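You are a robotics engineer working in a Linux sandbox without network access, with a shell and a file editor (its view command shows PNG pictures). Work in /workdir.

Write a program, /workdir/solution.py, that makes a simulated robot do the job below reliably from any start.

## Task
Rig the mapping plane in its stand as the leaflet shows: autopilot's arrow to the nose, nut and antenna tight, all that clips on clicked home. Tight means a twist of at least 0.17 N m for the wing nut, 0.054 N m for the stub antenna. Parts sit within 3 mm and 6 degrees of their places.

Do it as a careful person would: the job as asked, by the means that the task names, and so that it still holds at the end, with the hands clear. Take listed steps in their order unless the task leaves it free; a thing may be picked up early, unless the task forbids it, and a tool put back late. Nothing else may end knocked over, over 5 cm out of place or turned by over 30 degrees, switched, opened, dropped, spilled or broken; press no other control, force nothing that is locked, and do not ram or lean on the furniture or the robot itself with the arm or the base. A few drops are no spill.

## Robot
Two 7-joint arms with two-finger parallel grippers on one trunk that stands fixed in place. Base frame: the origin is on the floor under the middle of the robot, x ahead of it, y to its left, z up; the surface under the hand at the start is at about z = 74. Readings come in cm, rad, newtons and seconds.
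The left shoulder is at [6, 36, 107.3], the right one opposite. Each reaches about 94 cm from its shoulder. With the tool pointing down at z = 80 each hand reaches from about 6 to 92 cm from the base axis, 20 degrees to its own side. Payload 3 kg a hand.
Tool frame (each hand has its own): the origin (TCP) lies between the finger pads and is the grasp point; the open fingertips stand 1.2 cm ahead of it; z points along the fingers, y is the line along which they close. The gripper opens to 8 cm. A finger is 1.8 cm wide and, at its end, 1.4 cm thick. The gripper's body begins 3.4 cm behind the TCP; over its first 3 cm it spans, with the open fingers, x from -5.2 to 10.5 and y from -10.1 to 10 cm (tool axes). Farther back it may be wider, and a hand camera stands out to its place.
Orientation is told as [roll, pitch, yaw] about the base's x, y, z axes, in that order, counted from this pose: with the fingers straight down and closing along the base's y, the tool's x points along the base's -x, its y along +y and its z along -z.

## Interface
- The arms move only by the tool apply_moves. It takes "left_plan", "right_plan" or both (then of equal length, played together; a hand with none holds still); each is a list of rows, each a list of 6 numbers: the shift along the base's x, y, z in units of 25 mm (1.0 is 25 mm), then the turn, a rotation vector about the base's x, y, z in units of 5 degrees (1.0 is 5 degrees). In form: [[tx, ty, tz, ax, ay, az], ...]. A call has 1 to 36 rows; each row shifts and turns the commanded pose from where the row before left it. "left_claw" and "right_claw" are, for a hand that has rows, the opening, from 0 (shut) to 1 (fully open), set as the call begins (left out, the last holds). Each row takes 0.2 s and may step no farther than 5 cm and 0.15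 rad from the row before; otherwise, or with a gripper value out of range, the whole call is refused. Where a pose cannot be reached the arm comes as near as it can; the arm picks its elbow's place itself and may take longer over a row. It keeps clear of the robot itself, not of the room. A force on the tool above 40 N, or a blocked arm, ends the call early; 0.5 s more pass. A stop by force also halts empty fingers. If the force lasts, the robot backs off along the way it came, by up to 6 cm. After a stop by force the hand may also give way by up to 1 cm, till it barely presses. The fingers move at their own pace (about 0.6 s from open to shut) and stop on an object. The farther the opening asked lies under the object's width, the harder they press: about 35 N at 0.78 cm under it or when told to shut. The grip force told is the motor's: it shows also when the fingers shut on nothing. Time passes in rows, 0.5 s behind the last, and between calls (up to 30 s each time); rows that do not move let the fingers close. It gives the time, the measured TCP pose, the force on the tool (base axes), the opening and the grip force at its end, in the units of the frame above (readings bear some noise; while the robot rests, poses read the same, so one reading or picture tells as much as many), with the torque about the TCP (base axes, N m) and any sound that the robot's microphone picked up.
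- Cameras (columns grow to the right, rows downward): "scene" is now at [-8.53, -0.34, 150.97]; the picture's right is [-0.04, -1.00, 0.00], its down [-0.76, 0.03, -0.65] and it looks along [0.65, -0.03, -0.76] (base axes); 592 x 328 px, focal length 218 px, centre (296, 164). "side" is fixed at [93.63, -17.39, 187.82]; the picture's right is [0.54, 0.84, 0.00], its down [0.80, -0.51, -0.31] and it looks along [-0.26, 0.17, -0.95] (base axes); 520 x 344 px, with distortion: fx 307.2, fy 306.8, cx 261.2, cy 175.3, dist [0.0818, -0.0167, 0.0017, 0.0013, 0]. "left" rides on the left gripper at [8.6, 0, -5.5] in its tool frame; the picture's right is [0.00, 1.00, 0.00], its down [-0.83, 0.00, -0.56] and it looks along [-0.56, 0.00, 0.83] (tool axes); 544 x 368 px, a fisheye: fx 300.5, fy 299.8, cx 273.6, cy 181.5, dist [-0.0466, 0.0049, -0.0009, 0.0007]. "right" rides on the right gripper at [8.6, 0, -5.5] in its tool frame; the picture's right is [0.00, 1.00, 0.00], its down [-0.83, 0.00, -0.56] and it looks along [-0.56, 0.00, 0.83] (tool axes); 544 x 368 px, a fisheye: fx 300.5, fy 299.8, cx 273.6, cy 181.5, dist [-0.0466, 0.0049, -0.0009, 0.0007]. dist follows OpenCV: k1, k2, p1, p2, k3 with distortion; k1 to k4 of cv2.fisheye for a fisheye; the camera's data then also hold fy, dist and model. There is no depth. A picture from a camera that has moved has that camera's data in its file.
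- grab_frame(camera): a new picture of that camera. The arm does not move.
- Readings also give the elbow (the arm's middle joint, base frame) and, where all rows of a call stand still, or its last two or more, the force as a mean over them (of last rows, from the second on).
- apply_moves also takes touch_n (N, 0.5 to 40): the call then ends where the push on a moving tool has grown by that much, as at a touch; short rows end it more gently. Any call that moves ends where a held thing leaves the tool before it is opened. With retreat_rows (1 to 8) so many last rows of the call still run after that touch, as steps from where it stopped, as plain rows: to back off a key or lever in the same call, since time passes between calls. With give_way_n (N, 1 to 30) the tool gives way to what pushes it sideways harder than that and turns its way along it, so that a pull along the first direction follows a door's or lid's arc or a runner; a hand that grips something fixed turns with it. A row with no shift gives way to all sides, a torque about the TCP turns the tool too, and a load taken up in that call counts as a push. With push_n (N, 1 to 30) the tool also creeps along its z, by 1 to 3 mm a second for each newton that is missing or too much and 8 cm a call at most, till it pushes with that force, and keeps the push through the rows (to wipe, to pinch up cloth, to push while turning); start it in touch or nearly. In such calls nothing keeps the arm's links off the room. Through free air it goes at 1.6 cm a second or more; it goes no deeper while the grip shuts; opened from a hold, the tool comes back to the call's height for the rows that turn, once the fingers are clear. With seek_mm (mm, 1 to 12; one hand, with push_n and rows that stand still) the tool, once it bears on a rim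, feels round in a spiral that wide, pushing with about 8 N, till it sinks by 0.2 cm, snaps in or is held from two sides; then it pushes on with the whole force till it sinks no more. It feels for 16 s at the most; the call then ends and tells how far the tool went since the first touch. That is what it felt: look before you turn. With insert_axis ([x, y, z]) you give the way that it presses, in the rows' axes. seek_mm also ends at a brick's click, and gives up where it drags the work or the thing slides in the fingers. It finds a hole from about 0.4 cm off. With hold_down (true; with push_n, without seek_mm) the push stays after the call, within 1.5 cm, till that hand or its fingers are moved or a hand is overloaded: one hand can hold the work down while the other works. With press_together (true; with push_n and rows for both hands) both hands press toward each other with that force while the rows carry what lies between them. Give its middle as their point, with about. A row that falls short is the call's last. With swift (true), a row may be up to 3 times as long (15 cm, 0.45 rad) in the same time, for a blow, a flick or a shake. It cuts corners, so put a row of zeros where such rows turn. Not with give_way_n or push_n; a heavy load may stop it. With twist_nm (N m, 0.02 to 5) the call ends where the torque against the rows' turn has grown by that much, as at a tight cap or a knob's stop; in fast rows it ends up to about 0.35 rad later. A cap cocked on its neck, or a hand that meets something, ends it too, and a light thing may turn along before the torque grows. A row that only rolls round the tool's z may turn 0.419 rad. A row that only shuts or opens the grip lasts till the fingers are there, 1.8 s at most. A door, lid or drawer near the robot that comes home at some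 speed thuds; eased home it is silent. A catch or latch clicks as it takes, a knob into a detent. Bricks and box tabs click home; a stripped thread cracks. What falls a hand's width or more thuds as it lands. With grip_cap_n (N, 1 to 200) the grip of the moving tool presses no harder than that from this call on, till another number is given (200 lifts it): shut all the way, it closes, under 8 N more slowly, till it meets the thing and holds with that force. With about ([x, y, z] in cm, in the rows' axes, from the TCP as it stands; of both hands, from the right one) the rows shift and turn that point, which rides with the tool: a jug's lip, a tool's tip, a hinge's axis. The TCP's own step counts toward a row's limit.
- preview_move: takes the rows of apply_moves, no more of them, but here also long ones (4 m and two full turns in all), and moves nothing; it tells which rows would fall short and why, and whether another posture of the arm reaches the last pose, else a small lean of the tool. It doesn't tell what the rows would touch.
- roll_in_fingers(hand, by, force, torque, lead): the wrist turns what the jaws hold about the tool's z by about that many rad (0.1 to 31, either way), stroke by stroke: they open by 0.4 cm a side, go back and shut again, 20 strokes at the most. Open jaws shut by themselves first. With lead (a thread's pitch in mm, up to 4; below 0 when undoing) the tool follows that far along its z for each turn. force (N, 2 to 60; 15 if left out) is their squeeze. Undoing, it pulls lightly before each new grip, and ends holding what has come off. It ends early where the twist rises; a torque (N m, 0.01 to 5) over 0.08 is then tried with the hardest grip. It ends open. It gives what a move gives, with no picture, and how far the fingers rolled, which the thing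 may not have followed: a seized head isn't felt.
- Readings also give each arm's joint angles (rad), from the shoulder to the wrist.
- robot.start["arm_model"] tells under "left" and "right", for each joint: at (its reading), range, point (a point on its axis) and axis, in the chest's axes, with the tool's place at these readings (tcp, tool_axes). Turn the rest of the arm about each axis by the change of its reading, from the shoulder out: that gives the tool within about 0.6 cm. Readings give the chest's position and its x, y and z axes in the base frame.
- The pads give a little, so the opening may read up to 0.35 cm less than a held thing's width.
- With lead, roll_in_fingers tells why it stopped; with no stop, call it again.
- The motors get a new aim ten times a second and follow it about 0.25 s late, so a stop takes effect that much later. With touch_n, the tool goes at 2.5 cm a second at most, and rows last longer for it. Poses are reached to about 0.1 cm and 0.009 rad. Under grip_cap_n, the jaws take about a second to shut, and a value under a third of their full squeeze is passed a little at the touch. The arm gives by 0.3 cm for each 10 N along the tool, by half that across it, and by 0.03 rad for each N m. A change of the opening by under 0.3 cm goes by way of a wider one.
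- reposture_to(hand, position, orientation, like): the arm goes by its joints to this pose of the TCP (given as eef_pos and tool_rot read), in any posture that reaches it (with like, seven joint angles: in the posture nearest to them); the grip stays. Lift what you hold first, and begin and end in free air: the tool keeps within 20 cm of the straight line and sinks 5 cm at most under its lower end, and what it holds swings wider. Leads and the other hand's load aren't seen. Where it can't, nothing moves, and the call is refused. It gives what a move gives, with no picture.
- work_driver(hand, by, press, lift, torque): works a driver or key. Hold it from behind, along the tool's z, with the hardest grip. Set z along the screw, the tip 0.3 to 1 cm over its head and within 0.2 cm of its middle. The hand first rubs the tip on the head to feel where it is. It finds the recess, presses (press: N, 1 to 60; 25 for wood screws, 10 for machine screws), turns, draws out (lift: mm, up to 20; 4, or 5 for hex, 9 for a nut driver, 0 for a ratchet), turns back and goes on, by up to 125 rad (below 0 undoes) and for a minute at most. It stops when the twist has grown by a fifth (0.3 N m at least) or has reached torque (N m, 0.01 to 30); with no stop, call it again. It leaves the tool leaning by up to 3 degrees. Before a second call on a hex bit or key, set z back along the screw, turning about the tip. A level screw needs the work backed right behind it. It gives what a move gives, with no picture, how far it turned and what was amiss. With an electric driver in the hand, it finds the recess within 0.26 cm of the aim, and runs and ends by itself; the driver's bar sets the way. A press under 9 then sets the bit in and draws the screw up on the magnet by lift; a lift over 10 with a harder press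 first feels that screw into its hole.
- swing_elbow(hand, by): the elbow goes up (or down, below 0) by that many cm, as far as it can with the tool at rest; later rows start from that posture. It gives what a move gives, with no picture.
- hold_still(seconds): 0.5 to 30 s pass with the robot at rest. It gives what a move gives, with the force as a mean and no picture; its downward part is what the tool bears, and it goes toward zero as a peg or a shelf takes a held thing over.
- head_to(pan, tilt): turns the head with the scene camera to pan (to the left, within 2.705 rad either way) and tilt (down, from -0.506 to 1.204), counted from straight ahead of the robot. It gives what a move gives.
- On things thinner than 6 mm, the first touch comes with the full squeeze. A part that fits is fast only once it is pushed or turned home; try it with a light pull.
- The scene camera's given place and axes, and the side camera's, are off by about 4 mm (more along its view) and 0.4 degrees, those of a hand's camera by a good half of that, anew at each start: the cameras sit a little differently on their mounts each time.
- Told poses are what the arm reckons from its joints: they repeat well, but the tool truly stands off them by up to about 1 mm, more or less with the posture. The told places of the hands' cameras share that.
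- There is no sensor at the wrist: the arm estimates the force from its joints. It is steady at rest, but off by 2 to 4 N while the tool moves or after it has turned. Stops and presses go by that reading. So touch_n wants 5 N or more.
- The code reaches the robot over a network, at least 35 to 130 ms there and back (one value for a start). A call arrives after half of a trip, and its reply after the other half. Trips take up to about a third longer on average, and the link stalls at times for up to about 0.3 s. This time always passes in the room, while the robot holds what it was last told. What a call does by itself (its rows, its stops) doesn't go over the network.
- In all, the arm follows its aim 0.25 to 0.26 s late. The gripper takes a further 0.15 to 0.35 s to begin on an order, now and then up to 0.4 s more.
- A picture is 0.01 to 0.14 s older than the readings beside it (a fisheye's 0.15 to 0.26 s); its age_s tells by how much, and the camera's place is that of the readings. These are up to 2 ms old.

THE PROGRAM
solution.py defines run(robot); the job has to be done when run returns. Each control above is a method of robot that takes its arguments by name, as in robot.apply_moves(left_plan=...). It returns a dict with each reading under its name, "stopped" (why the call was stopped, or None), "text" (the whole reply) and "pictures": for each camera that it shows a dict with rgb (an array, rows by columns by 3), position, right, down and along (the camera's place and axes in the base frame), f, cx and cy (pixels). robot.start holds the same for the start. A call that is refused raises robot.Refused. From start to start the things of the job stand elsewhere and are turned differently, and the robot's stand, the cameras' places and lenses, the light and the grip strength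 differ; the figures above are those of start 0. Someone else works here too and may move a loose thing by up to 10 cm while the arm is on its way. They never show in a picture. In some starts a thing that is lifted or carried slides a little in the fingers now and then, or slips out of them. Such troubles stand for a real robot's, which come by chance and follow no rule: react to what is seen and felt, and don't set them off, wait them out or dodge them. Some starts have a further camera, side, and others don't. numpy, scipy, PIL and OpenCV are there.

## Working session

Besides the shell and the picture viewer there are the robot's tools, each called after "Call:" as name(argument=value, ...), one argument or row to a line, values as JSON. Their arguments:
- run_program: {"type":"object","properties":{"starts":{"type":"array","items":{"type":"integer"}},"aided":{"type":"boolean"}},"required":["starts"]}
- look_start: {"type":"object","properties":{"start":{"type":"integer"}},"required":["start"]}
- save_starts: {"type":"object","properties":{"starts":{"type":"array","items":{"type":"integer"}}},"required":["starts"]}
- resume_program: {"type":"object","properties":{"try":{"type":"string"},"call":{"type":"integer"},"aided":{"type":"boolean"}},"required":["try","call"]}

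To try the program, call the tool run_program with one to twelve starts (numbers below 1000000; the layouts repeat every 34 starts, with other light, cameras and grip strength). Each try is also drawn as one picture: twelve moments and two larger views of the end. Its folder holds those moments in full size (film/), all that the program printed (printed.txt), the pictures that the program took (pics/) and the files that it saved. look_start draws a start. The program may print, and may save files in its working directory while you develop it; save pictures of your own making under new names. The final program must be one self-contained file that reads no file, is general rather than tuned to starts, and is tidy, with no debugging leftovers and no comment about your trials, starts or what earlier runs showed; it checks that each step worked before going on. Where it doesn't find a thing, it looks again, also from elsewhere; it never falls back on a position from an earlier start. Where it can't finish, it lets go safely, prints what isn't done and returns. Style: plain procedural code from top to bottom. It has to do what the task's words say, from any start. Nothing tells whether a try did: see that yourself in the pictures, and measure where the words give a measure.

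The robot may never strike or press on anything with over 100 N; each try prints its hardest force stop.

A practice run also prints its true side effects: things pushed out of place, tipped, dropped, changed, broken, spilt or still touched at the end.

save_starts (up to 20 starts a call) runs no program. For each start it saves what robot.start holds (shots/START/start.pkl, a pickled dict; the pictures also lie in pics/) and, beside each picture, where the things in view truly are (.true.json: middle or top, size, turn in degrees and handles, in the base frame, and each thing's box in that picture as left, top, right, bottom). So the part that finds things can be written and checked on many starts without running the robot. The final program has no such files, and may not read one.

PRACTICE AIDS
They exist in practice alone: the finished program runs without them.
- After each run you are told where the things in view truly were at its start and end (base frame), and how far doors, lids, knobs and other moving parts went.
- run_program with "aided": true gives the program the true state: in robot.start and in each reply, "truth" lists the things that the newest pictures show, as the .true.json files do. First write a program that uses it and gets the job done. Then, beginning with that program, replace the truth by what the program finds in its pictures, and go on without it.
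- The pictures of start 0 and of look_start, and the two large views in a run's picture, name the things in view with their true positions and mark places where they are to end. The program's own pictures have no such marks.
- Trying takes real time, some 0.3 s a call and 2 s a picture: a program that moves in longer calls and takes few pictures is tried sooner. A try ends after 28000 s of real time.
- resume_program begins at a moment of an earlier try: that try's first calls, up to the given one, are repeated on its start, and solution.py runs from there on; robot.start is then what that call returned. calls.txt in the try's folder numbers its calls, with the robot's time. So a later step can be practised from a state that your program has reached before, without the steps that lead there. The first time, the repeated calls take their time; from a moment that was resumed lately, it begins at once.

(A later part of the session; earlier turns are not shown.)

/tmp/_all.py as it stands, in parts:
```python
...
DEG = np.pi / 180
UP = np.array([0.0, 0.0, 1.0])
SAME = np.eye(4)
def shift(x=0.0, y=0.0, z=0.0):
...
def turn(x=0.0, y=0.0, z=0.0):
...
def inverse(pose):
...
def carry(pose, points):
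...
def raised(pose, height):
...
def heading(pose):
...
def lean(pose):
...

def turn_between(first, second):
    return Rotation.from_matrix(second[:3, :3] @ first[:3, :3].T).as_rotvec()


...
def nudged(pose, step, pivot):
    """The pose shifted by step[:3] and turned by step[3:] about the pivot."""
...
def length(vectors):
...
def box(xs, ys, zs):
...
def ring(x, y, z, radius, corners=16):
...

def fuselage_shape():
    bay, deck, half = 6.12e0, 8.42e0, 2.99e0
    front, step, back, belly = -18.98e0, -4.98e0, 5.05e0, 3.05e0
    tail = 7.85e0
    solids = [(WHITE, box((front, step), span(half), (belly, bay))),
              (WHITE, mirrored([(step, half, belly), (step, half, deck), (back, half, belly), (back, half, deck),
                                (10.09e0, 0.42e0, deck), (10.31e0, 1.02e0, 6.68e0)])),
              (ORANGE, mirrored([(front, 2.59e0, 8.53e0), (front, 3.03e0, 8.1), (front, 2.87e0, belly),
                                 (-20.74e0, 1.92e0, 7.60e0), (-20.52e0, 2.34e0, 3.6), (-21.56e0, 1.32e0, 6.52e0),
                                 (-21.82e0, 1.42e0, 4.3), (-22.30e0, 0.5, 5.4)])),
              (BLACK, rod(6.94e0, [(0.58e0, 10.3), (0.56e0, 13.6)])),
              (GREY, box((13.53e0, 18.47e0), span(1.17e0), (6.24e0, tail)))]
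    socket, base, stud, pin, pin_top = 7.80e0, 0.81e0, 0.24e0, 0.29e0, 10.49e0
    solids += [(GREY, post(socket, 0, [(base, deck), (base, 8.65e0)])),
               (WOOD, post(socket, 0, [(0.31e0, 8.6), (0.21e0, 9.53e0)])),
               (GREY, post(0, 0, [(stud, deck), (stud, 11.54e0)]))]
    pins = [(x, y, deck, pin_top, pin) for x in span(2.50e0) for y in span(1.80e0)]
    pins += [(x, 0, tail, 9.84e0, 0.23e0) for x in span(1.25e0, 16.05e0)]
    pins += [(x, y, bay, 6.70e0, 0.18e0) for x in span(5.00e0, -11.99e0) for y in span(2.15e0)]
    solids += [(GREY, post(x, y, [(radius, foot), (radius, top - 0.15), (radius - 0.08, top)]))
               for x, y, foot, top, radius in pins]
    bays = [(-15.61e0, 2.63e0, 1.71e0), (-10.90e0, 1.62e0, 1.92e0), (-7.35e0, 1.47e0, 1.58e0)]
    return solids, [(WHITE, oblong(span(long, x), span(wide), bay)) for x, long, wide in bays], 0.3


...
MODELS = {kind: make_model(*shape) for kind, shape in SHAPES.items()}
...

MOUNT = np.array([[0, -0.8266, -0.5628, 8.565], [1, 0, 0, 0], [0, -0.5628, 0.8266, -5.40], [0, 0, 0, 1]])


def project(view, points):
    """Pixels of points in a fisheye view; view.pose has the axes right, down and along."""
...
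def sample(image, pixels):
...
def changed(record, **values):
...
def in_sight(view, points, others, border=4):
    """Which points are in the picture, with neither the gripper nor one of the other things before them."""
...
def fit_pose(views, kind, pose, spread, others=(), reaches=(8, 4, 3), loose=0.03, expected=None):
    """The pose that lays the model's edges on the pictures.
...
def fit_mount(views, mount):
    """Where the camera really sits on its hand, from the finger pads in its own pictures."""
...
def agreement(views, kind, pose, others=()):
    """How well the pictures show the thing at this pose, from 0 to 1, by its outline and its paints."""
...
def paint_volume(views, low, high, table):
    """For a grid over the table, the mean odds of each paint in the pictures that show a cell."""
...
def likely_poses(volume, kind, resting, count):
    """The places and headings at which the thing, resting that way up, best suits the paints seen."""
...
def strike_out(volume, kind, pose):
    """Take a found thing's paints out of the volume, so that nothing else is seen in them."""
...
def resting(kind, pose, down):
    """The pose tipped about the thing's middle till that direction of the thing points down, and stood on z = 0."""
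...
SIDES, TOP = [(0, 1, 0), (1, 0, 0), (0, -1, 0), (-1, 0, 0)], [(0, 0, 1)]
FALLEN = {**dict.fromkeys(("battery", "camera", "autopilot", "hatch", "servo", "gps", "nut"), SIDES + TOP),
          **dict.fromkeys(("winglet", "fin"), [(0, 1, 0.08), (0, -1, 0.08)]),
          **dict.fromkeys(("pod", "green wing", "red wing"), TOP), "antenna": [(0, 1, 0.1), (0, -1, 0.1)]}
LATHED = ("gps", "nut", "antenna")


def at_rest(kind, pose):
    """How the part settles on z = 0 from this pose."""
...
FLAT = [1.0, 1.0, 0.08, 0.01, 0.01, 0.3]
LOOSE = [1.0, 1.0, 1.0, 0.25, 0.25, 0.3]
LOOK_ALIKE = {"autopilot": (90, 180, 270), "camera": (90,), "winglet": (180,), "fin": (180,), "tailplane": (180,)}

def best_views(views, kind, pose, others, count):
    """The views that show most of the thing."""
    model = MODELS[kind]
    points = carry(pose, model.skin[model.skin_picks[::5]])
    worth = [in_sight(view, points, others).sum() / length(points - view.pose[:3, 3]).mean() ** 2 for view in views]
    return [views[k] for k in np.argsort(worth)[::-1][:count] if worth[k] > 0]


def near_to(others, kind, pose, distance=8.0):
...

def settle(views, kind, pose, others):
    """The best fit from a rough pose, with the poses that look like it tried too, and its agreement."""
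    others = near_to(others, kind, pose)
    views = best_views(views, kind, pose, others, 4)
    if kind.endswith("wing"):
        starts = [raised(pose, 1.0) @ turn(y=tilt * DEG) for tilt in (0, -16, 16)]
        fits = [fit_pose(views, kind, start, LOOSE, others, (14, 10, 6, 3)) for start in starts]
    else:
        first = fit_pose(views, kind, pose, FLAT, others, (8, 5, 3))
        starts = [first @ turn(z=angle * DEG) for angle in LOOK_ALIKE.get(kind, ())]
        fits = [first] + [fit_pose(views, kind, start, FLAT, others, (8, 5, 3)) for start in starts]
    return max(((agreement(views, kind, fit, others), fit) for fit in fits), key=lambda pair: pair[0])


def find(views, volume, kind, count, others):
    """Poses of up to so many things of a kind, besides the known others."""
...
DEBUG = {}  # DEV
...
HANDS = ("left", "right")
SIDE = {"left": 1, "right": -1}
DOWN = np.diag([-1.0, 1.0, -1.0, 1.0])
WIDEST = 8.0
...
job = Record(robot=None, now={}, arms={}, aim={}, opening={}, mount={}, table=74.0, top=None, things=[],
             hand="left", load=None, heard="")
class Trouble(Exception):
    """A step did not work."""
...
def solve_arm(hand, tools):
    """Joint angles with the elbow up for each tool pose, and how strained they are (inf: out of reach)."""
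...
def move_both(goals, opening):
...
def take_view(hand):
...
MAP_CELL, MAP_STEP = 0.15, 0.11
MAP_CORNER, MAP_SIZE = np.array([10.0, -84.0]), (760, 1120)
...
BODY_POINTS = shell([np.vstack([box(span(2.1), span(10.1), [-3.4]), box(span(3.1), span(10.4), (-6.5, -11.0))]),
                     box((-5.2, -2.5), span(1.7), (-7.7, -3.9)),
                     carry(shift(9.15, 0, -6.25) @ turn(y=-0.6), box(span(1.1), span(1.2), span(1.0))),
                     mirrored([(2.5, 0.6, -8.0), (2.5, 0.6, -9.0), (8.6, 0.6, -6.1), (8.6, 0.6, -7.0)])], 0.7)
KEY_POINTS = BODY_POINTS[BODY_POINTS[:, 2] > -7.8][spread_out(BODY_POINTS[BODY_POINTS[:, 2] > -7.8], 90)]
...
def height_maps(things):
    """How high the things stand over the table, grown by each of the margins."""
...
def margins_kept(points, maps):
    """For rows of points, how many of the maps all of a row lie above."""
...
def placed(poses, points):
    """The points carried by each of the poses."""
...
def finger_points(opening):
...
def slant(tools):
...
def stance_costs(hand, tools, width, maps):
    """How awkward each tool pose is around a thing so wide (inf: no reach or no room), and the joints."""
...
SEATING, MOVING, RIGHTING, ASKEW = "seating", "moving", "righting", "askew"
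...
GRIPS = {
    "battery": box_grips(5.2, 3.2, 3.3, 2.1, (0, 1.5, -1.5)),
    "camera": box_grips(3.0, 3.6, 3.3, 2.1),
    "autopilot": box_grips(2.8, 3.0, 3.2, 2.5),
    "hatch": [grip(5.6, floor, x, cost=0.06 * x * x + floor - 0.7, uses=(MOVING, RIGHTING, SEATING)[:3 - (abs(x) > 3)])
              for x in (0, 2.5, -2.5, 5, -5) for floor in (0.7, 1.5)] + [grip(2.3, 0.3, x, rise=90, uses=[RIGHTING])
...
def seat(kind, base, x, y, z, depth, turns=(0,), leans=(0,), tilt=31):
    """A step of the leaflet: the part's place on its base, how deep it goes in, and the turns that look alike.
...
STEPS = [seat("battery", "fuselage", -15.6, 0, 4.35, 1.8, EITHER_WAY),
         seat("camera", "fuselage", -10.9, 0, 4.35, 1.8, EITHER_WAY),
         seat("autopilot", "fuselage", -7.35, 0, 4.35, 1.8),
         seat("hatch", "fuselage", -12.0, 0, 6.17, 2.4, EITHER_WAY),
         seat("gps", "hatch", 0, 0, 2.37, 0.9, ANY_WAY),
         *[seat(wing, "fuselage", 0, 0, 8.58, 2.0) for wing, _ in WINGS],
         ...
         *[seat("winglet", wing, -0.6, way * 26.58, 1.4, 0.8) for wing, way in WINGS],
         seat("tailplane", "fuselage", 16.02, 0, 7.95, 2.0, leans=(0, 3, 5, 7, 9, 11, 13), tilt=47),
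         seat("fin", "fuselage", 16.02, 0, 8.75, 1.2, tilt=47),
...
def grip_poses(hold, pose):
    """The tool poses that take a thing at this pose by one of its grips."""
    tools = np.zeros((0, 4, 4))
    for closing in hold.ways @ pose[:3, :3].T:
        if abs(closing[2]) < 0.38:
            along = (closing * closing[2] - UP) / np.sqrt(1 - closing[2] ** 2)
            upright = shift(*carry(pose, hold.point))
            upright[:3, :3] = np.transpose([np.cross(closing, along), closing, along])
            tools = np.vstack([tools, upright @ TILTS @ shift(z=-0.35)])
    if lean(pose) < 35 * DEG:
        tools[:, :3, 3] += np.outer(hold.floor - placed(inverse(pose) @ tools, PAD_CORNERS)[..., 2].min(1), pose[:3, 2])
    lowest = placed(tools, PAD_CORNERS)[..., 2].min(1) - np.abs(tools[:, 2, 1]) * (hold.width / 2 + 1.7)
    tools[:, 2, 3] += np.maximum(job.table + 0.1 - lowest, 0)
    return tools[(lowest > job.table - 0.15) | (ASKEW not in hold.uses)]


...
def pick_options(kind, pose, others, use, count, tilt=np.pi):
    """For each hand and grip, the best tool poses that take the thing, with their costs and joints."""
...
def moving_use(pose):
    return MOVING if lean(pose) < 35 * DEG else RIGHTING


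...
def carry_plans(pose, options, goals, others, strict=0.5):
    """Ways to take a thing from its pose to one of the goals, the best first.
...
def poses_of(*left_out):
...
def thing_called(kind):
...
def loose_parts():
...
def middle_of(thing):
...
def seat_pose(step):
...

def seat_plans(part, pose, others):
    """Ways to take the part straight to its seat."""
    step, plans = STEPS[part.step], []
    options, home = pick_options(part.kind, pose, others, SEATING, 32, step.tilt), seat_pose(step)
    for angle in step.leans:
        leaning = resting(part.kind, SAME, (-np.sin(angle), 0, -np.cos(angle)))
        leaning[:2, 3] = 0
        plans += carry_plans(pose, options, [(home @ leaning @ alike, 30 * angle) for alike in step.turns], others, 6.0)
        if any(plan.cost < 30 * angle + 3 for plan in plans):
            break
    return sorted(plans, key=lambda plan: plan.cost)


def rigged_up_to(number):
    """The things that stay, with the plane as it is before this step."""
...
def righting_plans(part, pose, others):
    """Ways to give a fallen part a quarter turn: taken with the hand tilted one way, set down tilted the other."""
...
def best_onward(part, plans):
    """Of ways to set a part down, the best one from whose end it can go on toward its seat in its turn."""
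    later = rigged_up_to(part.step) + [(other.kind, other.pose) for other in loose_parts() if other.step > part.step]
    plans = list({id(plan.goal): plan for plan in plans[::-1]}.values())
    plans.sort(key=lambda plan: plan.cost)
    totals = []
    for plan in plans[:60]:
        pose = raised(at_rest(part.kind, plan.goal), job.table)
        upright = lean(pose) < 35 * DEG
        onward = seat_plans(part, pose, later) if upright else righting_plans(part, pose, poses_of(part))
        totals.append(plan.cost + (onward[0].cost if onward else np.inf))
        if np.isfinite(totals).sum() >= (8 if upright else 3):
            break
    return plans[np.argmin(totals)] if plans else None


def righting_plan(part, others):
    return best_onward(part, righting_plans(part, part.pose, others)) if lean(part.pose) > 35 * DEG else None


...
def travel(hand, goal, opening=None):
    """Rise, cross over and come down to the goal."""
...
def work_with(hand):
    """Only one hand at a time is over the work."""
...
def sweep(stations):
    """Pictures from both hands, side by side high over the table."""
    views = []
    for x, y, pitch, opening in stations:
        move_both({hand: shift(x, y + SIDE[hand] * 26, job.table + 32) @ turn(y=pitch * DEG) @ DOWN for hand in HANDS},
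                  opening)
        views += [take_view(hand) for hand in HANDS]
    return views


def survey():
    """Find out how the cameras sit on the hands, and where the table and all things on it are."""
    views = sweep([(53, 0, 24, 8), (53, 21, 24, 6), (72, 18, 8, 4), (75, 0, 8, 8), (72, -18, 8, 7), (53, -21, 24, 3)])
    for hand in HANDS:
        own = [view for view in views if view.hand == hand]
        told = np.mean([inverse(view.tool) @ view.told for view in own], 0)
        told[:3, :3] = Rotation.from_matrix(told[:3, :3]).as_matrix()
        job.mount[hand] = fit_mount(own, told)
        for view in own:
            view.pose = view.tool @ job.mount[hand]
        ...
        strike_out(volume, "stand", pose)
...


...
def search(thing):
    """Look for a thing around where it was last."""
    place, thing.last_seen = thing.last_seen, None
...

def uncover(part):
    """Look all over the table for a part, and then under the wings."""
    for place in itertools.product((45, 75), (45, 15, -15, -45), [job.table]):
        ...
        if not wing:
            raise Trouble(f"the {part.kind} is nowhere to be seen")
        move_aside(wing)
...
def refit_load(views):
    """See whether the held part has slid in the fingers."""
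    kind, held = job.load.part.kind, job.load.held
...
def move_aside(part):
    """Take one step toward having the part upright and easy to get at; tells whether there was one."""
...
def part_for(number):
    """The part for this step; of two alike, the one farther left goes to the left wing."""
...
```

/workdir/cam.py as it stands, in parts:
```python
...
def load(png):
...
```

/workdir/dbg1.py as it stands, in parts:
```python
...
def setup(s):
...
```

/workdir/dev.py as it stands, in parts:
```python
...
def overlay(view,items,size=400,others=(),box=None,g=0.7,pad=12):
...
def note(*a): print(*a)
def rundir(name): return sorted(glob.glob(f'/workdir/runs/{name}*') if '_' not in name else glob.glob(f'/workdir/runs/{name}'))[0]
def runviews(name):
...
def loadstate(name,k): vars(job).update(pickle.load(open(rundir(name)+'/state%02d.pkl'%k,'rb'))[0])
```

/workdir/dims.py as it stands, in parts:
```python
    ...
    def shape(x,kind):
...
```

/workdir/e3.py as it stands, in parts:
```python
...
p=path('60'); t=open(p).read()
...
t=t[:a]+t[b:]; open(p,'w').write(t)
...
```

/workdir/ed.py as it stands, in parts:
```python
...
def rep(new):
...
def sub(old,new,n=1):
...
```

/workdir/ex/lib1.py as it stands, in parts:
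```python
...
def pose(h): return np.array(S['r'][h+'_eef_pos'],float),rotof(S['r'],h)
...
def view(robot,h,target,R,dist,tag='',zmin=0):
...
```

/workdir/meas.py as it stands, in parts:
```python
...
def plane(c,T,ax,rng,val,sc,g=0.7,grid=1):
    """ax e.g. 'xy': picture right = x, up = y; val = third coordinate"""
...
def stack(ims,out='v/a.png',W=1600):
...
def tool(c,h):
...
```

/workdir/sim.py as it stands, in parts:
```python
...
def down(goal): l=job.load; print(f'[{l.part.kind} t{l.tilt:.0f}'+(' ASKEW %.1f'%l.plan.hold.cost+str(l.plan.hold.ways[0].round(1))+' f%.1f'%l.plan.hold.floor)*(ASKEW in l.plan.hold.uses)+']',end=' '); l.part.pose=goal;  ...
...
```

```bash
cd /workdir && kill -- -$(cat /tmp/bash_jobs.1000/e92eb6d365a7/pid); cat > dbg3.py <<'EOF'
from dbg1 import *
for s in (27,18):
  F=setup(s); step=STEPS[15]; home=seat_pose(step); maps=height_maps(rigged_up_to(15)); print(s,inverse(F)@thing_called('leaflet').pose)
  for hand,hold in (('left',GRIPS['tailplane'][3]),('right',GRIPS['tailplane'][4])):
    P=shift(50,30,74)
    tools=inverse(P)@grip_poses(hold,P)
    print([int(slant(t)/DEG+.5) for t in tools if carry(t,BODY_POINTS)[:,2].min()>.3])
    for L in (5,7,9,11,13):
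        angle=L*DEG; leaning = resting('tailplane', SAME, (-np.sin(angle), 0, -np.cos(angle))); leaning[:2,3]=0
        T=home@leaning@tools
        j,s=solve_arm(hand,T); c,_=stance_costs(hand,T,5,maps)
        print(hand,L,[(int(np.round(np.degrees(np.arcsin(t[1,2])))),int(np.sign(t[1,0])),round(float(x),1),round(float(y),1)) for t,x,y in zip(tools,s,c) if x<np.inf])
EOF
python dbg3.py
```

```text
27 [[ 0.999  0.048  0.    25.389]
 [-0.048  0.999  0.009 -1.835]
 [ 0.    -0.009  1.     0.248]
 [ 0.     0.     0.     1.   ]]
[0, 8, 8, 16, 16, 24, 24, 30, 30, 36, 41, 46, 0, 8, 8, 16, 16, 24, 24, 30, 30, 36, 41, 46]
left 5 []
left 7 [(-51, 1, 1.5, inf), (-51, -1, 1.5, inf)]
left 9 [(-43, 1, 1.2, inf), (-51, 1, 1.3, inf), (-43, -1, 1.2, inf), (-51, -1, 1.3, inf)]
left 11 [(-34, 1, 1.2, inf), (-39, 1, 1.0, inf), (-43, 1, 1.0, inf), (-51, 1, 1.2, inf), (-34, -1, 1.3, inf), (-39, -1, 1.0, inf), (-43, -1, 1.0, inf), (-51, -1, 1.2, inf)]
left 13 [(-29, 1, 1.2, inf), (-34, 1, 0.9, inf), (-39, 1, 0.8, inf), (-43, 1, 0.9, inf), (-51, 1, 1.1, inf), (-29, -1, 1.7, inf), (-34, -1, 0.9, inf), (-39, -1, 0.8, inf), (-43, -1, 0.9, inf), (-51, -1, 1.1, inf)]
[0, 8, 8, 16, 16, 24, 24, 30, 30, 36, 41, 46, 0, 8, 8, 16, 16, 24, 24, 30, 30, 36, 41, 46]
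right 5 []
right 7 [(51, 1, 1.5, inf), (51, -1, 1.5, inf)]
right 9 [(43, 1, 1.2, inf), (51, 1, 1.3, inf), (43, -1, 1.2, inf), (51, -1, 1.3, inf)]
right 11 [(34, 1, 1.3, inf), (39, 1, 1.0, inf), (43, 1, 1.0, inf), (51, 1, 1.1, inf), (34, -1, 1.1, inf), (39, -1, 1.0, inf), (43, -1, 1.0, inf), (51, -1, 1.1, inf)]
right 13 [(29, 1, 1.6, inf), (34, 1, 0.9, inf), (39, 1, 0.8, inf), (43, 1, 0.9, inf), (51, 1, 1.0, inf), (29, -1, 1.1, inf), (34, -1, 0.8, inf), (39, -1, 0.8, inf), (43, -1, 0.9, inf), (51, -1, 1.1, inf)]
18 [[ 0.997  0.075  0.003 25.246]
 [-0.075  0.997  0.01  -4.341]
 [-0.002 -0.011  1.     0.139]
 [ 0.     0.     0.     1.   ]]
[0, 8, 8, 16, 16, 24, 24, 30, 30, 36, 41, 46, 0, 8, 8, 16, 16, 24, 24, 30, 30, 36, 41, 46]
left 5 []
left 7 []
left 9 [(-43, 1, 1.3, inf), (-51, 1, 1.4, inf), (-43, -1, 1.3, inf), (-51, -1, 1.4, inf)]
left 11 [(-39, 1, 1.1, inf), (-43, 1, 1.1, inf), (-51, 1, 1.2, inf), (-39, -1, 1.1, inf), (-43, -1, 1.1, inf), (-51, -1, 1.2, inf)]
left 13 [(-34, 1, 0.9, inf), (-39, 1, 0.9, inf), (-43, 1, 0.9, inf), (-51, 1, 1.1, inf), (-34, -1, 1.0, inf), (-39, -1, 0.9, inf), (-43, -1, 0.9, inf), (-51, -1, 1.1, inf)]
[0, 8, 8, 16, 16, 24, 24, 30, 30, 36, 41, 46, 0, 8, 8, 16, 16, 24, 24, 30, 30, 36, 41, 46]
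right 5 []
right 7 [(51, 1, 1.5, inf), (51, -1, 1.5, inf)]
right 9 [(43, 1, 1.2, inf), (51, 1, 1.3, inf), (43, -1, 1.2, inf), (51, -1, 1.3, inf)]
right 11 [(34, 1, 1.3, inf), (39, 1, 1.0, inf), (43, 1, 1.0, inf), (51, 1, 1.1, inf), (34, -1, 1.2, inf), (39, -1, 1.0, inf), (43, -1, 1.0, inf), (51, -1, 1.2, inf)]
right 13 [(29, 1, 1.7, inf), (34, 1, 0.9, inf), (39, 1, 0.8, inf), (43, 1, 0.9, inf), (51, 1, 1.1, inf), (29, -1, 1.1, inf), (34, -1, 0.8, inf), (39, -1, 0.8, inf), (43, -1, 0.9, inf), (51, -1, 1.1, inf)]
```

```bash
cd /workdir && for d in runs/006_* runs/007_* runs/008_* runs/009_* runs/010_*; do echo "== $(basename $d)"; grep -h -B9 "not where" $d/log.txt | grep -E "^pick|^refit|TROUBLE|^slide" | cut -c1-100; grep -h "looked for" $d/log.txt | cut -c1-120; done
```

```text
== 006_start1
== 006_start2
== 006_start3
== 006_start4
== 007_start0
== 007_start3
== 008_start0
looked for camera (0.74) [47.46 30.69 73.98]
== 008_start1
looked for camera (0.79) [42.12 21.12 74.09]
== 008_start25
pick antenna right cost -0.36 [0.00 0.00 4.95] tilt 8.00 to [72.00 -52.00 74.00]
refit antenna [0.02 -0.02 0.00] [-0.00 0.00 0.02] 0.59
refit antenna [0.00 -0.00 0.00] [-0.00 0.00 0.02] 0.00
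TROUBLE the antenna is not where it was
looked for hatch (0.86) [79.77 27.10 73.90]
looked for antenna (0.82) [63.08 -31.47 73.98]
== 008_start32
pick camera left cost 1.85 [0.00 0.00 2.95] tilt 8.00 to [49.69 9.94 78.46]
refit camera [0.08 0.04 -0.00] [-0.02 0.05 0.40] 0.93
refit camera [0.00 -0.00 -0.00] [-0.02 0.05 0.22] 0.00
TROUBLE the camera is not where it was
looked for camera (0.82) [48.19 45.46 73.95]
== 008_start4
looked for leaflet (0.45) [84.45 6.88 74.10]
looked for rest (0.46 0.28 0.10 0.05) [60.15 -0.23 74.00]
looked for hatch (0.90) [78.29 17.00 74.02]
looked for nut (0.79) [79.05 26.71 73.97]
== 008_start7
refit red wing [-0.03 0.02 0.08] [-0.43 -0.03 -0.00] 0.83
pick gps right cost 1.29 [0.00 0.00 1.10] tilt 0.00 to [53.44 -5.04 82.65]
refit gps [-0.04 0.02 -0.00] [-0.00 -0.00 0.00] 0.00
TROUBLE the gps is not where it was
refit green wing [-0.15 -0.05 0.04] [-0.09 -0.02 -0.11] 0.80
pick gps left cost 1.58 [0.00 0.00 1.10] tilt 0.01 to [53.44 -5.04 82.65]
refit gps [-0.06 0.01 -0.00] [0.00 -0.00 -0.00] 0.00
TROUBLE the gps is not where it was
pick clamp left cost 3.39 [0.00 0.00 1.02] tilt 16.00 to [65.58 -4.95 83.79]
refit clamp [0.04 0.05 0.07] [-0.03 0.01 -0.03] 0.77
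refit clamp [-0.01 0.02 -0.03] [-0.03 0.01 0.02] 0.31
TROUBLE the clamp is not where it was
pick clamp left cost 3.25 [0.00 0.00 1.02] tilt 16.00 to [65.58 -4.95 83.79]
refit clamp [-0.08 0.02 0.07] [-0.03 0.06 -0.25] 0.74
refit clamp [0.03 -0.00 0.02] [-0.10 0.12 0.07] 0.34
TROUBLE the clamp is not where it was
pick clamp left cost 3.26 [0.00 0.00 1.02] tilt 16.00 to [65.58 -4.95 83.79]
refit clamp [-0.08 0.02 0.00] [-0.01 -0.00 0.00] 0.75
refit clamp [-0.02 0.01 0.00] [-0.13 0.08 -0.01] 0.33
TROUBLE the clamp is not where it was
pick clamp left cost 3.25 [0.00 0.00 1.02] tilt 16.00 to [65.58 -4.95 83.79]
refit clamp [-0.11 0.04 -0.01] [0.04 -0.03 -0.17] 0.76
refit clamp [0.01 -0.01 0.03] [-0.10 0.05 0.04] 0.33
TROUBLE the clamp is not where it was
pick clamp left cost 3.25 [0.00 0.00 1.02] tilt 16.00 to [65.58 -4.95 83.79]
refit clamp [-0.10 0.04 -0.02] [0.01 -0.01 -0.04] 0.77
refit clamp [-0.01 0.01 0.03] [-0.07 0.06 -0.00] 0.35
TROUBLE the clamp is not where it was
pick clamp left cost 3.25 [0.00 0.00 1.02] tilt 16.00 to [65.58 -4.95 83.79]
refit clamp [-0.08 -0.01 0.02] [-0.00 0.01 -0.13] 0.76
refit clamp [-0.00 0.02 -0.01] [-0.11 0.08 0.01] 0.33
TROUBLE the clamp is not where it was
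pick tailplane right cost -1.59 [0.00 0.00 1.00] tilt 16.01 to [80.00 -44.00 74.00]
refit tailplane [0.18 -0.08 0.07] [-0.00 -0.01 -0.51] 0.96
refit tailplane [-0.01 -0.02 0.04] [-0.03 0.04 0.03] 0.01
TROUBLE the tailplane is not where it was
looked for gps (0.10 0.09 0.06 0.06 0.03 0.00) False
looked for gps (0.43 0.21 0.16 0.15 0.15 0.08 0.07) [59.27 48.60 73.97]
looked for gps (0.75) [60.26 41.37 74.00]
looked for clamp (0.58 0.14 0.00) [76.41 16.43 73.91]
looked for clamp (0.60 0.00) [76.48 16.40 73.97]
looked for clamp (0.62) [76.46 16.41 73.96]
looked for clamp (0.61) [76.47 16.41 73.97]
looked for clamp (0.61) [76.47 16.39 73.94]
looked for clamp (0.63) [76.47 16.39 73.92]
looked for tailplane (0.97) [81.68 -35.52 73.91]
== 009_start0
== 009_start25
== 009_start34
== 010_start102
== 010_start136
== 010_start59
== 010_start68
== 010_start93grep: runs/006_start1/log.txt: No such file or directory
grep: runs/006_start1/log.txt: No such file or directory
grep: runs/006_start2/log.txt: No such file or directory
grep: runs/006_start2/log.txt: No such file or directory
grep: runs/006_start3/log.txt: No such file or directory
grep: runs/006_start3/log.txt: No such file or directory
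grep: runs/006_start4/log.txt: No such file or directory
grep: runs/006_start4/log.txt: No such file or directory
```

```bash
cd /workdir && cat > lt1.py <<'EOF'
from dev import *
def picks(name):
    out=[];cur=None
    for l in open(rundir(name)+'/log.txt'):
        if l.startswith('pick'): cur=[l.split()[1],[]]; out.append(cur)
        elif l.startswith('  view') and cur and len(cur[1])<2: cur[1].append(int(l.split()[1]))
    return out
if __name__=='__main__':
  ims=[]
  for name in ('008_start1','008_start4','008_start25'):
    V=runviews(name)
    for k,ns in picks(name):
        if k in ('battery','camera','autopilot','gps','nut','servo'):
          for n in ns:
            v=V[n]; P=[p for kk,p in v.things if kk==k and p is not None]; p=min(P,key=lambda p:length(p[:3,3]-v.tool[:3,3]))
            px=project(v,carry(p,MODELS[k].corners)); x0,y0=np.maximum(px.min(0)-6,0).astype(int); x1,y1=(px.max(0)+6).astype(int)
            c=v.image[y0:y1,x0:x1]; ims.append(cv2.resize(gam(c,.7),None,fx=150/c.shape[0],fy=150/c.shape[0],interpolation=cv2.INTER_CUBIC))
  stack(ims)
EOF
python lt1.py
```

```text
(no output)
```

View /workdir/v/a.png

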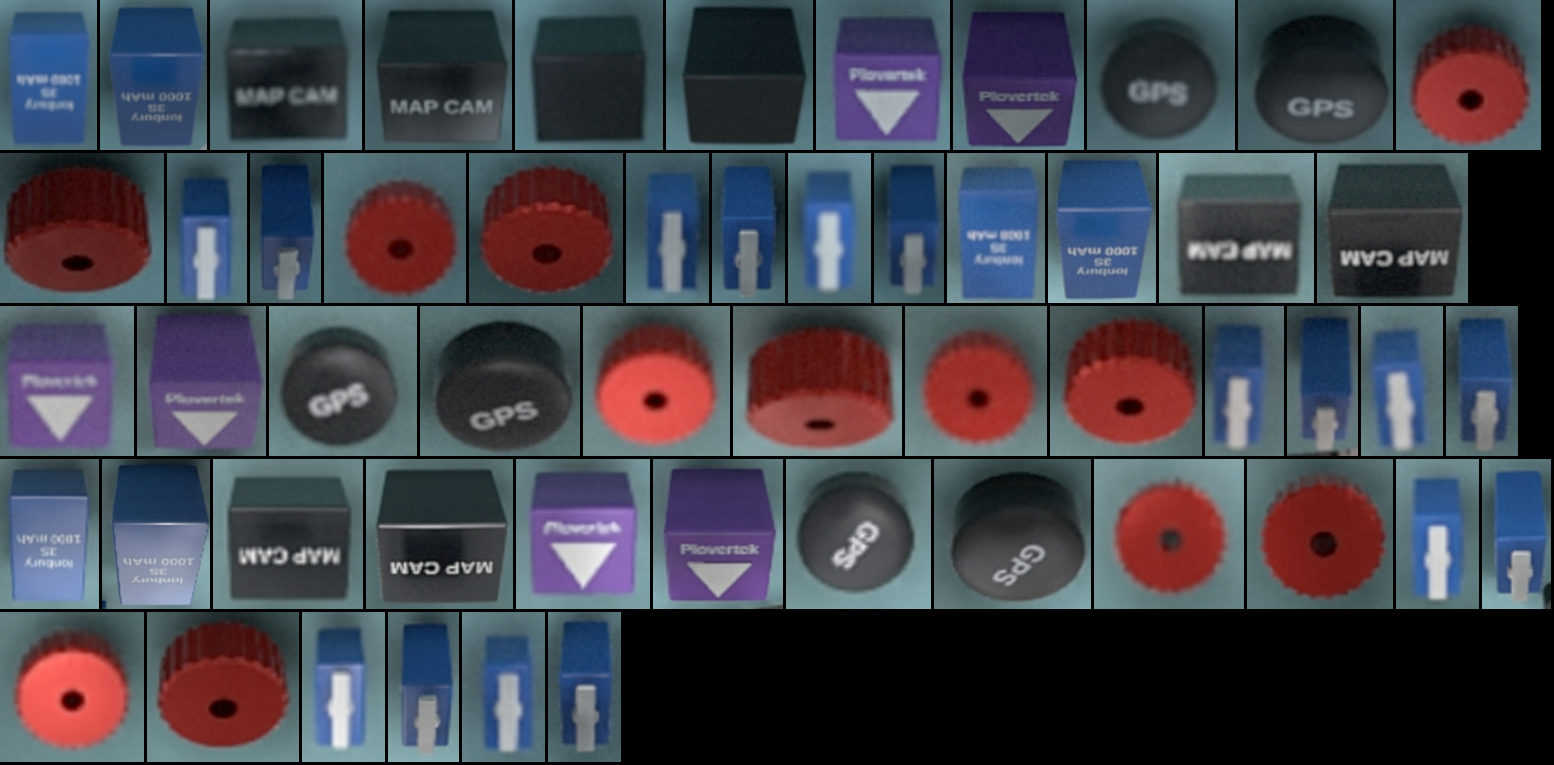

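```bash
cd /workdir && cat > lt2.py <<'EOF'
from lt1 import *
def meas(view,kind,pose):
    model=MODELS[kind]; grid=np.linspace(-0.9,0.9,31)
    points=carry(pose,box(grid,grid,[model.corners[:,2].max()]))
    ray=view.pose[:3,3]-points.mean(0)
    if ray@pose[:3,2]<0.4*length(ray) or not in_sight(view,points[::7],[]).all(): return None
    face=cv2.GaussianBlur(np.log(sample(view.image,project(view,points))[:,0]+25.0).reshape(31,31),None,1.0)
    return float(np.std((face-cv2.GaussianBlur(face,None,3.0))[3:-3,3:-3])),length(ray)
R={}
for name in ('008_start0','008_start1','008_start4','008_start25','008_start7','008_start32'):
    V=runviews(name)
    for k,ns in picks(name):
        if k in ('battery','camera','autopilot','gps'):
          for n in ns:
            v=V[n]; p=[p for kk,p in v.things if kk==k][0]
            if p is None or agreement([v],k,p)<.4: continue
            m=meas(v,k,p); R.setdefault(k,[]).append(round(m[0],3)) if m else 0
            if k!='gps':
              for a in SIDES:
                q=p@shift(*MODELS[k].middle)@turn(*np.multiply(a,np.pi/2))@shift(*-MODELS[k].middle)
                if k=='battery' and a[1]: q=q@shift(z=.9)
                m=meas(v,k,q); R.setdefault(k+' side',[]).append(round(m[0],3)) if m else 0
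for k in sorted(R): print(k,R[k])
EOF
python lt2.py
```

```text
autopilot [0.117, 0.12, 0.128, 0.109, 0.1, 0.122, 0.131, 0.12, 0.112, 0.137, 0.123, 0.133, 0.119]
autopilot side [0.012, 0.01, 0.009, 0.007, 0.017, 0.11, 0.012]
battery [0.157, 0.119, 0.153, 0.115, 0.167, 0.153, 0.08, 0.05, 0.145, 0.151, 0.137]
battery side [0.02, 0.007, 0.013, 0.008, 0.014, 0.016]
camera [0.212, 0.219, 0.141, 0.121, 0.008, 0.007, 0.193, 0.227, 0.186, 0.221, 0.171, 0.128, 0.119, 0.19, 0.199, 0.194]
camera side [0.014, 0.008, 0.008, 0.015, 0.008, 0.02, 0.023, 0.023]
gps [0.179, 0.19, 0.123, 0.106, 0.165, 0.153, 0.144, 0.112, 0.151, 0.123, 0.185, 0.181]
```

```bash
cd /workdir && cat > e4.py <<'EOF'
from ed import *
# ---- search
rep('''
def best_views(views, kind, pose, others, count):
    """The views that show most of the thing."""
    middle = carry(pose, MODELS[kind].middle)
    worth = [share_in_sight(view, kind, pose, others) / length(middle - view.pose[:3, 3]) ** 2 for view in views]
    return [views[k] for k in np.argsort(worth)[::-1][:count] if worth[k] > 0]
''')
sub('''def best_views(''','''def share_in_sight(view, kind, pose, others):
    model = MODELS[kind]
    return in_sight(view, carry(pose, model.skin[model.skin_picks[::5]]), others).mean()


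def best_views(''')
rep('''
def settle(views, kind, pose, others):
    """The best fit from a rough pose, with the poses that look like it tried too, and its agreement."""
    others = near_to(others, kind, pose)
    views = best_views(views, kind, pose, others, 4)
    if kind.endswith("wing"):
        starts = [raised(pose, 1.0) @ turn(y=tilt * DEG) for tilt in (0, -16, 16)] + [pose]
        fits = [fit_pose(views, kind, start, LOOSE, others, (14, 10, 6, 3)) for start in starts]
    else:
        first = fit_pose(views, kind, pose, FLAT, others, (8, 5, 3))
        pivot = first[:3, 3] if is_upright(first) else carry(first, MODELS[kind].middle)
        starts = [nudged(first, np.r_[0, 0, 0, 0, 0, angle * DEG], pivot) for angle in LOOK_ALIKE.get(kind, ())]
        fits = [first] + [fit_pose(views, kind, start, FLAT, others, (8, 5, 3)) for start in starts]
    return max(((agreement(views, kind, fit, others), fit) for fit in fits), key=lambda pair: pair[0])
''')
rep('''
def find(views, volume, kind, count, others, downs=()):
    """Poses of up to so many things of a kind besides the known others, upright or with one of these sides down."""
    starts = [start for down in downs for start in likely_poses(volume, kind, resting(kind, SAME, down), 2)]
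    fits, due = [], len(starts)
    for tried, start in enumerate(starts + likely_poses(volume, kind, SAME, count + 6)):
        fits.append(settle(views, kind, start, others))
        fits.sort(key=lambda pair: -pair[0])
        middles = np.array([carry(pose, MODELS[kind].middle) for _, pose in fits])
        fits = [fit for k, fit in enumerate(fits) if (length(middles[:k] - middles[k]) > 0.6 * MODELS[kind].radius).all()]
        if tried >= due and sum(score > 0.6 for score, _ in fits) >= count:
            break
    DEBUG[kind] = [round(float(f[0]), 2) for f in fits]  # DEV
    poses = [pose for score, pose in fits[:count] if score > 0.35]
    for pose in poses:
        strike_out(volume, kind, pose)
    return poses


LETTERED = ("battery", "camera", "autopilot", "gps")


def lettering(views, kind, pose, others):
    """From -1 where the part's top looks blank to 1 where it shows its print; 0 if it is out of sight."""
    grid = np.linspace(-0.9, 0.9, 31)
    points, votes = carry(pose, box(grid, grid, [MODELS[kind].corners[:, 2].max()])), []
    for view in views:
        ray = view.pose[:3, 3] - points.mean(0)
        if kind in LETTERED and ray @ pose[:3, 2] > 0.3 * length(ray) and in_sight(view, points[::7], others).all():
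            face = np.log(sample(view.image, project(view, points))[:, 0] + 25.0).reshape(31, 31)
            detail = cv2.GaussianBlur(face, None, 1.0) - cv2.GaussianBlur(face, None, 3.2)
            votes.append(np.clip((detail[3:-3, 3:-3].std() - 0.038) / 0.02, -1, 1))
    return np.mean(votes) if votes else 0.0


def which_way_up(views, kind, pose, others):
    """The best fit with any side of the part down at this place, or leaning on something, and its score."""
    model, fits = MODELS[kind], []
    middle, level = carry(pose, model.middle), carry(pose, model.corners)[:, 2].min()

    def judged(start, spread, handicap):
        fit = fit_pose(views, kind, start, spread, others, (14, 8, 5, 3))
        return agreement(views, kind, fit, others) + 0.2 * lettering(views, kind, fit, others) - handicap, fit

    for quarter in Rotation.create_group("O").as_rotvec():
        start = nudged(pose, np.r_[0, 0, 0, pose[:3, :3] @ quarter], middle)
        lying = raised(at_rest(kind, start), level)
        if length(turn_between(start, lying)) < 30 * DEG:
            fits.append(judged(lying, FLAT, 0.02 * (not is_upright(lying))))
    fits.sort(key=lambda pair: -pair[0])
    DEBUG["way"] = [(round(float(s), 2), int(lean(f) / DEG + 0.5)) for s, f in fits[:12]]  # DEV
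    fits += [judged(fit @ turn(x=roll * DEG), LOOSE, 0.05) for _, fit in fits[:3] for roll in (0, 20, -20)]
    return max(fits, key=lambda pair: pair[0])
''')
sub('''def turn_between(''','''def is_upright(pose):
    return lean(pose) < 35 * DEG


def turn_between(''')
sub('''    if lean(pose) < 35 * DEG:
        tools''','''    if is_upright(pose):
        tools''')
sub('MOVING if lean(pose) < 35 * DEG else','MOVING if is_upright(pose) else')
sub('upright = lean(pose) < 35 * DEG','upright = is_upright(pose)')
sub('''    return best_onward(part, righting_plans(part, part.pose, others)) if lean(part.pose) > 35 * DEG else None''',
    '''    return None if is_upright(part.pose) else best_onward(part, righting_plans(part, part.pose, others))''')
sub('''LATHED = ("gps", "nut", "antenna")
''','')
sub('''MOUNT = np.array([[0, -0.8266, -0.5628, 8.565], [1, 0, 0, 0], [0, -0.5628, 0.8266, -5.40], [0, 0, 0, 1]])


''','''MOUNT = np.array([[0, -0.8266, -0.5628, 8.565], [1, 0, 0, 0], [0, -0.5628, 0.8266, -5.40], [0, 0, 0, 1]])  # DEV
''')
# ---- planner
rep('''
def seat_plans(part, pose, others):
    """Ways to take the part straight to its seat."""
    step = STEPS[part.step]
    options, home = pick_options(part.kind, pose, others, SEATING, 32, step.tilt), seat_pose(step)
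    for angle in step.leans:
        leaning = raised(home, 5 * angle) @ turn(y=-angle)
        plans = carry_plans(pose, options, [(leaning @ alike, 30 * angle) for alike in step.turns], others, 6.0)
        if plans:
            return plans
    return []
''')
sub('leans=(0, 3, 5, 7, 9, 11, 13), tilt=47','leans=(0, 4, 7, 9, 11, 13, 15), tilt=47')
EOF
python e4.py
cat > src/75_look.py <<'EOF'


# ---------------------------------------------------------------- looking

KIT = (("leaflet", 1), ("green wing", 1), ("red wing", 1), ("rest", 2), ("hatch", 1), ("tailplane", 1), ("pod", 2),
       ("clamp", 1), ("battery", 1), ("camera", 1), ("autopilot", 1), ("fin", 1), ("winglet", 2), ("antenna", 1),
       ("gps", 1), ("nut", 1), ("servo", 2))

# How high over the table a fallen part may lie: on it, on the stand or another part, or on the plane.
LEVELS = (0, 0.8, 2.2, 4.4, 6.1, 8.4, 9.8)


def new_thing(kind, pose):
    step = next((number for number, step in enumerate(STEPS) if step.kind == kind), None)
    return Record(kind=kind, pose=pose, step=step, seated=step is None, last_seen=None, moves=0, keep_off=[])


def lose(thing):
    if thing.pose is not None:
        thing.last_seen, thing.pose = middle_of(thing), None


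def sweep(stations):
    """Pictures from both hands, side by side high over the table."""
    views = []
    for x, y, pitch, opening in stations:
        move_both({hand: shift(x, y + SIDE[hand] * 26, job.table + 32) @ turn(y=pitch * DEG) @ DOWN for hand in HANDS},
                  opening)
        views += [take_view(hand) for hand in HANDS]
    return views


def survey():
    """Find out how the cameras sit on the hands, and where the table and all things on it are."""
    views = sweep([(53, 0, 24, 8), (53, 21, 24, 6), (72, 18, 8, 4), (75, 0, 8, 8), (72, -18, 8, 7), (53, -21, 24, 3)])
    for hand in HANDS:
        own = [view for view in views if view.hand == hand]
        told = np.mean([inverse(view.tool) @ view.told for view in own], 0)
        told[:3, :3] = Rotation.from_matrix(told[:3, :3]).as_matrix()
        job.mount[hand] = fit_mount(own, told)
        for view in own:
            view.pose = view.tool @ job.mount[hand]
    for stations in ([], [(46, -16, 10, 8), (62, -16, 30, 8), (62, 16, 30, 8), (46, 16, 10, 8)]):
        views += sweep(stations)
        volume = paint_volume(views, MAP_CORNER, MAP_CORNER + np.multiply(MAP_SIZE, MAP_CELL), job.table)
        job.things = [new_thing(kind, pose) for pose in find(views, volume, "fuselage", 1, [])
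                      for kind in ("fuselage", "stand")]
        if job.things:
            break
    else:
        raise Trouble("the plane is nowhere to be seen")
    job.top = cv2.resize(volume.top, MAP_SIZE[::-1], interpolation=cv2.INTER_NEAREST) > 0
    strike_out(volume, "stand", thing_called("stand").pose)
    for kind, count in KIT:
        poses = find(views, volume, kind, count, poses_of())
        job.things += [new_thing(kind, pose) for pose in poses + [None] * (count - len(poses))]
    for number in {thing.step for thing in loose_parts()}:
        part_for(number)
    note("survey", {k: v[:3] for k, v in DEBUG.items() if len(v) > dict(KIT).get(k, 1) or not v})  # DEV


def look_around(place, radius, height, count):
    """Pictures of a place from so many sides."""
    views, maps = [], height_maps(poses_of())
    turns = [turn(z=yaw * DEG) @ turn(y=pitch * DEG) @ DOWN @ shift(*-job.mount["left"][:3, 3])
             for yaw in range(0, 360, 30) for pitch in (-20, 0, 15, 30)]
    for eye in place + ring(0, 0, height, radius, count):
        tools = np.vstack([shift(*eye) @ shift(-back, 0, up) @ turns for back in (0, 8, 16) for up in (0, 6)])
        cameras = tools @ job.mount["left"]
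        rays = place - cameras[:, :3, 3]
        askance = np.arccos((rays * (cameras[:, :3, 2] - 0.15 * cameras[:, :3, 1])).sum(1) / length(rays) / 1.02)
        tight = margins_kept(placed(tools, np.vstack([KEY_POINTS, finger_points(WIDEST)[::20]])), maps[3:]) == 0
        costs = np.array([stance_costs(hand, tools, WIDEST, maps)[0] + 6 * askance ** 2 + 1.5 * (hand != job.hand)
                          + 0.2 * length(cameras[:, :3, 3] - eye) + 0.2 * length(tools[:, :3, 0] - job.aim[hand][:3, 0])
                          + 5 * tight for hand in HANDS])
        hand, k = np.unravel_index(costs.argmin(), costs.shape)
        if costs.min() < np.inf:
            work_with(HANDS[hand])
            travel(job.hand, tools[k], WIDEST)
            views.append(take_view(job.hand))
    return views


def find_missing(views, place, levels):
    """Look in pictures of a place for all things that are lost, and then closely at the parts that turn up."""
    missing = [thing for thing in job.things if thing.pose is None]
    for level in levels:
        wanted = [thing for thing in missing if thing.pose is None and (not level or thing.last_seen is not None)]
        if not wanted:
            break
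        volume = paint_volume(views, place[:2] - 30, place[:2] + 30, job.table + level)
        for kind, pose in poses_of():
            strike_out(volume, kind, pose)
        for thing in wanted:
            downs = FALLEN.get(thing.kind, ())
            thing.pose = next(iter(find(views, volume, thing.kind, 1, poses_of(), downs)), None)
            note("looked for", thing.kind, level, DEBUG[thing.kind][:3], thing.pose is not None and thing.pose[:3, 3])  # DEV
    for thing in missing:
        if thing.pose is not None:
            thing.last_seen = None
            if thing.kind in GRIPS:
                examine(thing)


def examine(part):
    """Make sure of a part, and of which way up it lies, from close by on four sides."""
    size = MODELS[part.kind].radius
    views = look_around(middle_of(part), 11.0, 13 + size, 4)
    score, pose = which_way_up(views, part.kind, part.pose, near_to(poses_of(part), part.kind, part.pose))
    part.pose = pose if score > 0.35 else None
    note("examined", part.kind, score, carry(pose, MODELS[part.kind].middle), "up", pose[2, :3], DEBUG["way"])  # DEV


def search(thing):
    """Look for a thing around where it was last."""
    place = np.r_[thing.last_seen[:2], job.table]
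    find_missing(look_around(place, 9.0, 27, 3), place, LEVELS)
    thing.last_seen = None


def uncover(part):
    """Look all over the table for a part, and then under the wings."""
    for place in itertools.product((45, 75), (45, 15, -15, -45), [job.table]):
        if part.pose is None:
            find_missing(look_around(np.array(place), 12.0, 27, 3), np.array(place), LEVELS[:1])
    if part.pose is None:
        wing = next((thing for thing in loose_parts() if thing.kind.endswith("wing") and not thing.moves), None)
        if not wing or not move_aside(wing):
            raise Hopeless(f"the {part.kind} is nowhere to be seen")


def fit_again(thing, views, reaches):
    """A thing's pose fitted anew, and its agreement with the last picture that should show it."""
    others = near_to(poses_of(thing), thing.kind, thing.pose)
    if thing.kind == "fuselage":
        spread = [0.15, 0.15, 0.06, 0.001, 0.001, 0.002]
    elif thing.kind.endswith("wing") or lean(thing.pose) > 3 * DEG:
        spread = [0.3, 0.3, 0.3, 0.05, 0.05, 0.05]
    else:
        spread = [0.3, 0.3, 0.06, 0.004, 0.004, 0.05]
    pose = fit_pose(views, thing.kind, thing.pose, spread, others, reaches)
    if not thing.seated:
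        views = [max(views[::-1], key=lambda view: min(share_in_sight(view, thing.kind, pose, others), 0.6))]
    return pose, agreement(views, thing.kind, pose, others)


def refit(thing, views, reaches):
    """Fit a thing anew to close pictures; tells whether it may still be there."""
    pose, score = fit_again(thing, views, reaches)
    share = max(share_in_sight(view, thing.kind, pose, near_to(poses_of(thing), thing.kind, pose)) for view in views)
    note("refit", thing.kind, pose[:3, 3] - thing.pose[:3, 3], turn_between(thing.pose, pose) / DEG, score, "seen", share)  # DEV
    if score > 0.3:
        thing.pose = pose
    return score > 0.3 or share < 0.3


def strayed(view):
    """The loose parts that this picture should show well, and does not."""
    return [part for part in loose_parts() if length(middle_of(part) - view.pose[:3, 3]) < 30
            and share_in_sight(view, part.kind, part.pose, poses_of(part)) > 0.9
            and fit_again(part, [view], (8, 4, 3))[1] < 0.12]


def refit_load(views):
    """See whether the held part has slid in the fingers."""
    kind, held = job.load.part.kind, job.load.held
    own = [changed(view, tool=SAME, pose=job.mount[view.hand], load=[]) for view in views[-1:]]
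    starts = [nudged(held, np.array([0, 0, down, 0, tilt, 0]), 0.35 * UP) for down, tilt in
              ((0, 0), (0.5, 0), (1.2, 0), (0.2, 0.2), (0.2, -0.2))]
    fits = [fit_pose(own, kind, start, [0.2, 0.05, 0.4, 0.02, 0.15, 0.02], (), (14, 8, 4, 3)) for start in starts]
    scores = [agreement(own, kind, fit) for fit in fits]
    wide = fits[np.argmax(np.add(scores, 0.05 * (np.arange(len(fits)) == 0)))]
    pose = fit_pose(own, kind, wide, [0.03, 0.05, 0.2, 0.005, 0.04, 0.005], (), (4, 3), expected=held)
    m = MODELS[kind].middle  # DEV
    note("in hand", kind, "wide", carry(wide, m) - carry(held, m), turn_between(held, wide) / DEG, max(scores), "tight",  # DEV
         carry(pose, m) - carry(held, m), turn_between(held, pose) / DEG, agreement(own, kind, pose))  # DEV
    if agreement(own, kind, wide) > agreement(own, kind, pose) + 0.08:
        pose = wide
    corners = MODELS[kind].corners
    if length(carry(pose, corners) - carry(held, corners)).mean() > 0.13 and max(scores) > 0.3:
        note("SLID")  # DEV
        job.load.held = pose
        views[-1].load = [(kind, views[-1].tool @ pose)]
EOF
cat > lf.py <<'EOF'
from dev import *
V=runviews('008_start4'); loadstate('008_start4',17); views=[V[k] for k in range(1,13)]
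L=thing_called('leaflet').pose; print(inverse(thing_called('fuselage').pose)@L)
vol=paint_volume(views, MAP_CORNER, MAP_CORNER + np.multiply(MAP_SIZE, MAP_CELL), job.table)
oth=poses_of()[:2]
for k,p in oth: strike_out(vol,k,p)
for s in likely_poses(vol,'leaflet',SAME,7)+[L]:
    sc,p=settle(views,'leaflet',s,oth); print(s[:3,3],round(heading(s)/DEG),'->',round(sc,2),p[:3,3],round(heading(p)/DEG))
bv=best_views(views,'leaflet',L,oth,4)
stack([overlay(v,[('leaflet',p)],size=520,others=oth,box=(0,0,544,368)) for v in bv[:3]])
EOF
python lf.py
```

```text
[[ 0.999 -0.035  0.006 23.897]
 [ 0.035  0.999  0.011  6.654]
 [-0.007 -0.011  1.     0.141]
 [ 0.     0.     0.     1.   ]]
[102.356  -3.077  74.   ] -87 -> 0.11 [103.029  -2.871  73.977] -86
[102.686   6.154  74.   ] -93 -> 0.19 [102.47    6.011  74.052] -92
[102.356   9.723  74.   ] -87 -> 0.18 [101.733  10.73   74.067] -84
[102.12   19.743  74.   ] -90 -> 0.25 [103.242  19.576  74.109] -92
[102.12   14.543  74.   ] -90 -> 0.2 [102.938  14.122  74.127] -90
[102.92   -9.057  74.   ] -90 -> 0.1 [103.535  -9.316  73.93 ] -91
[102.92  -13.057  74.   ] -90 -> 0.06 [104.124 -14.035  74.023] -93
[84.452  6.881 74.105] 2 -> 0.48 [84.159  6.968 74.149] 3
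```

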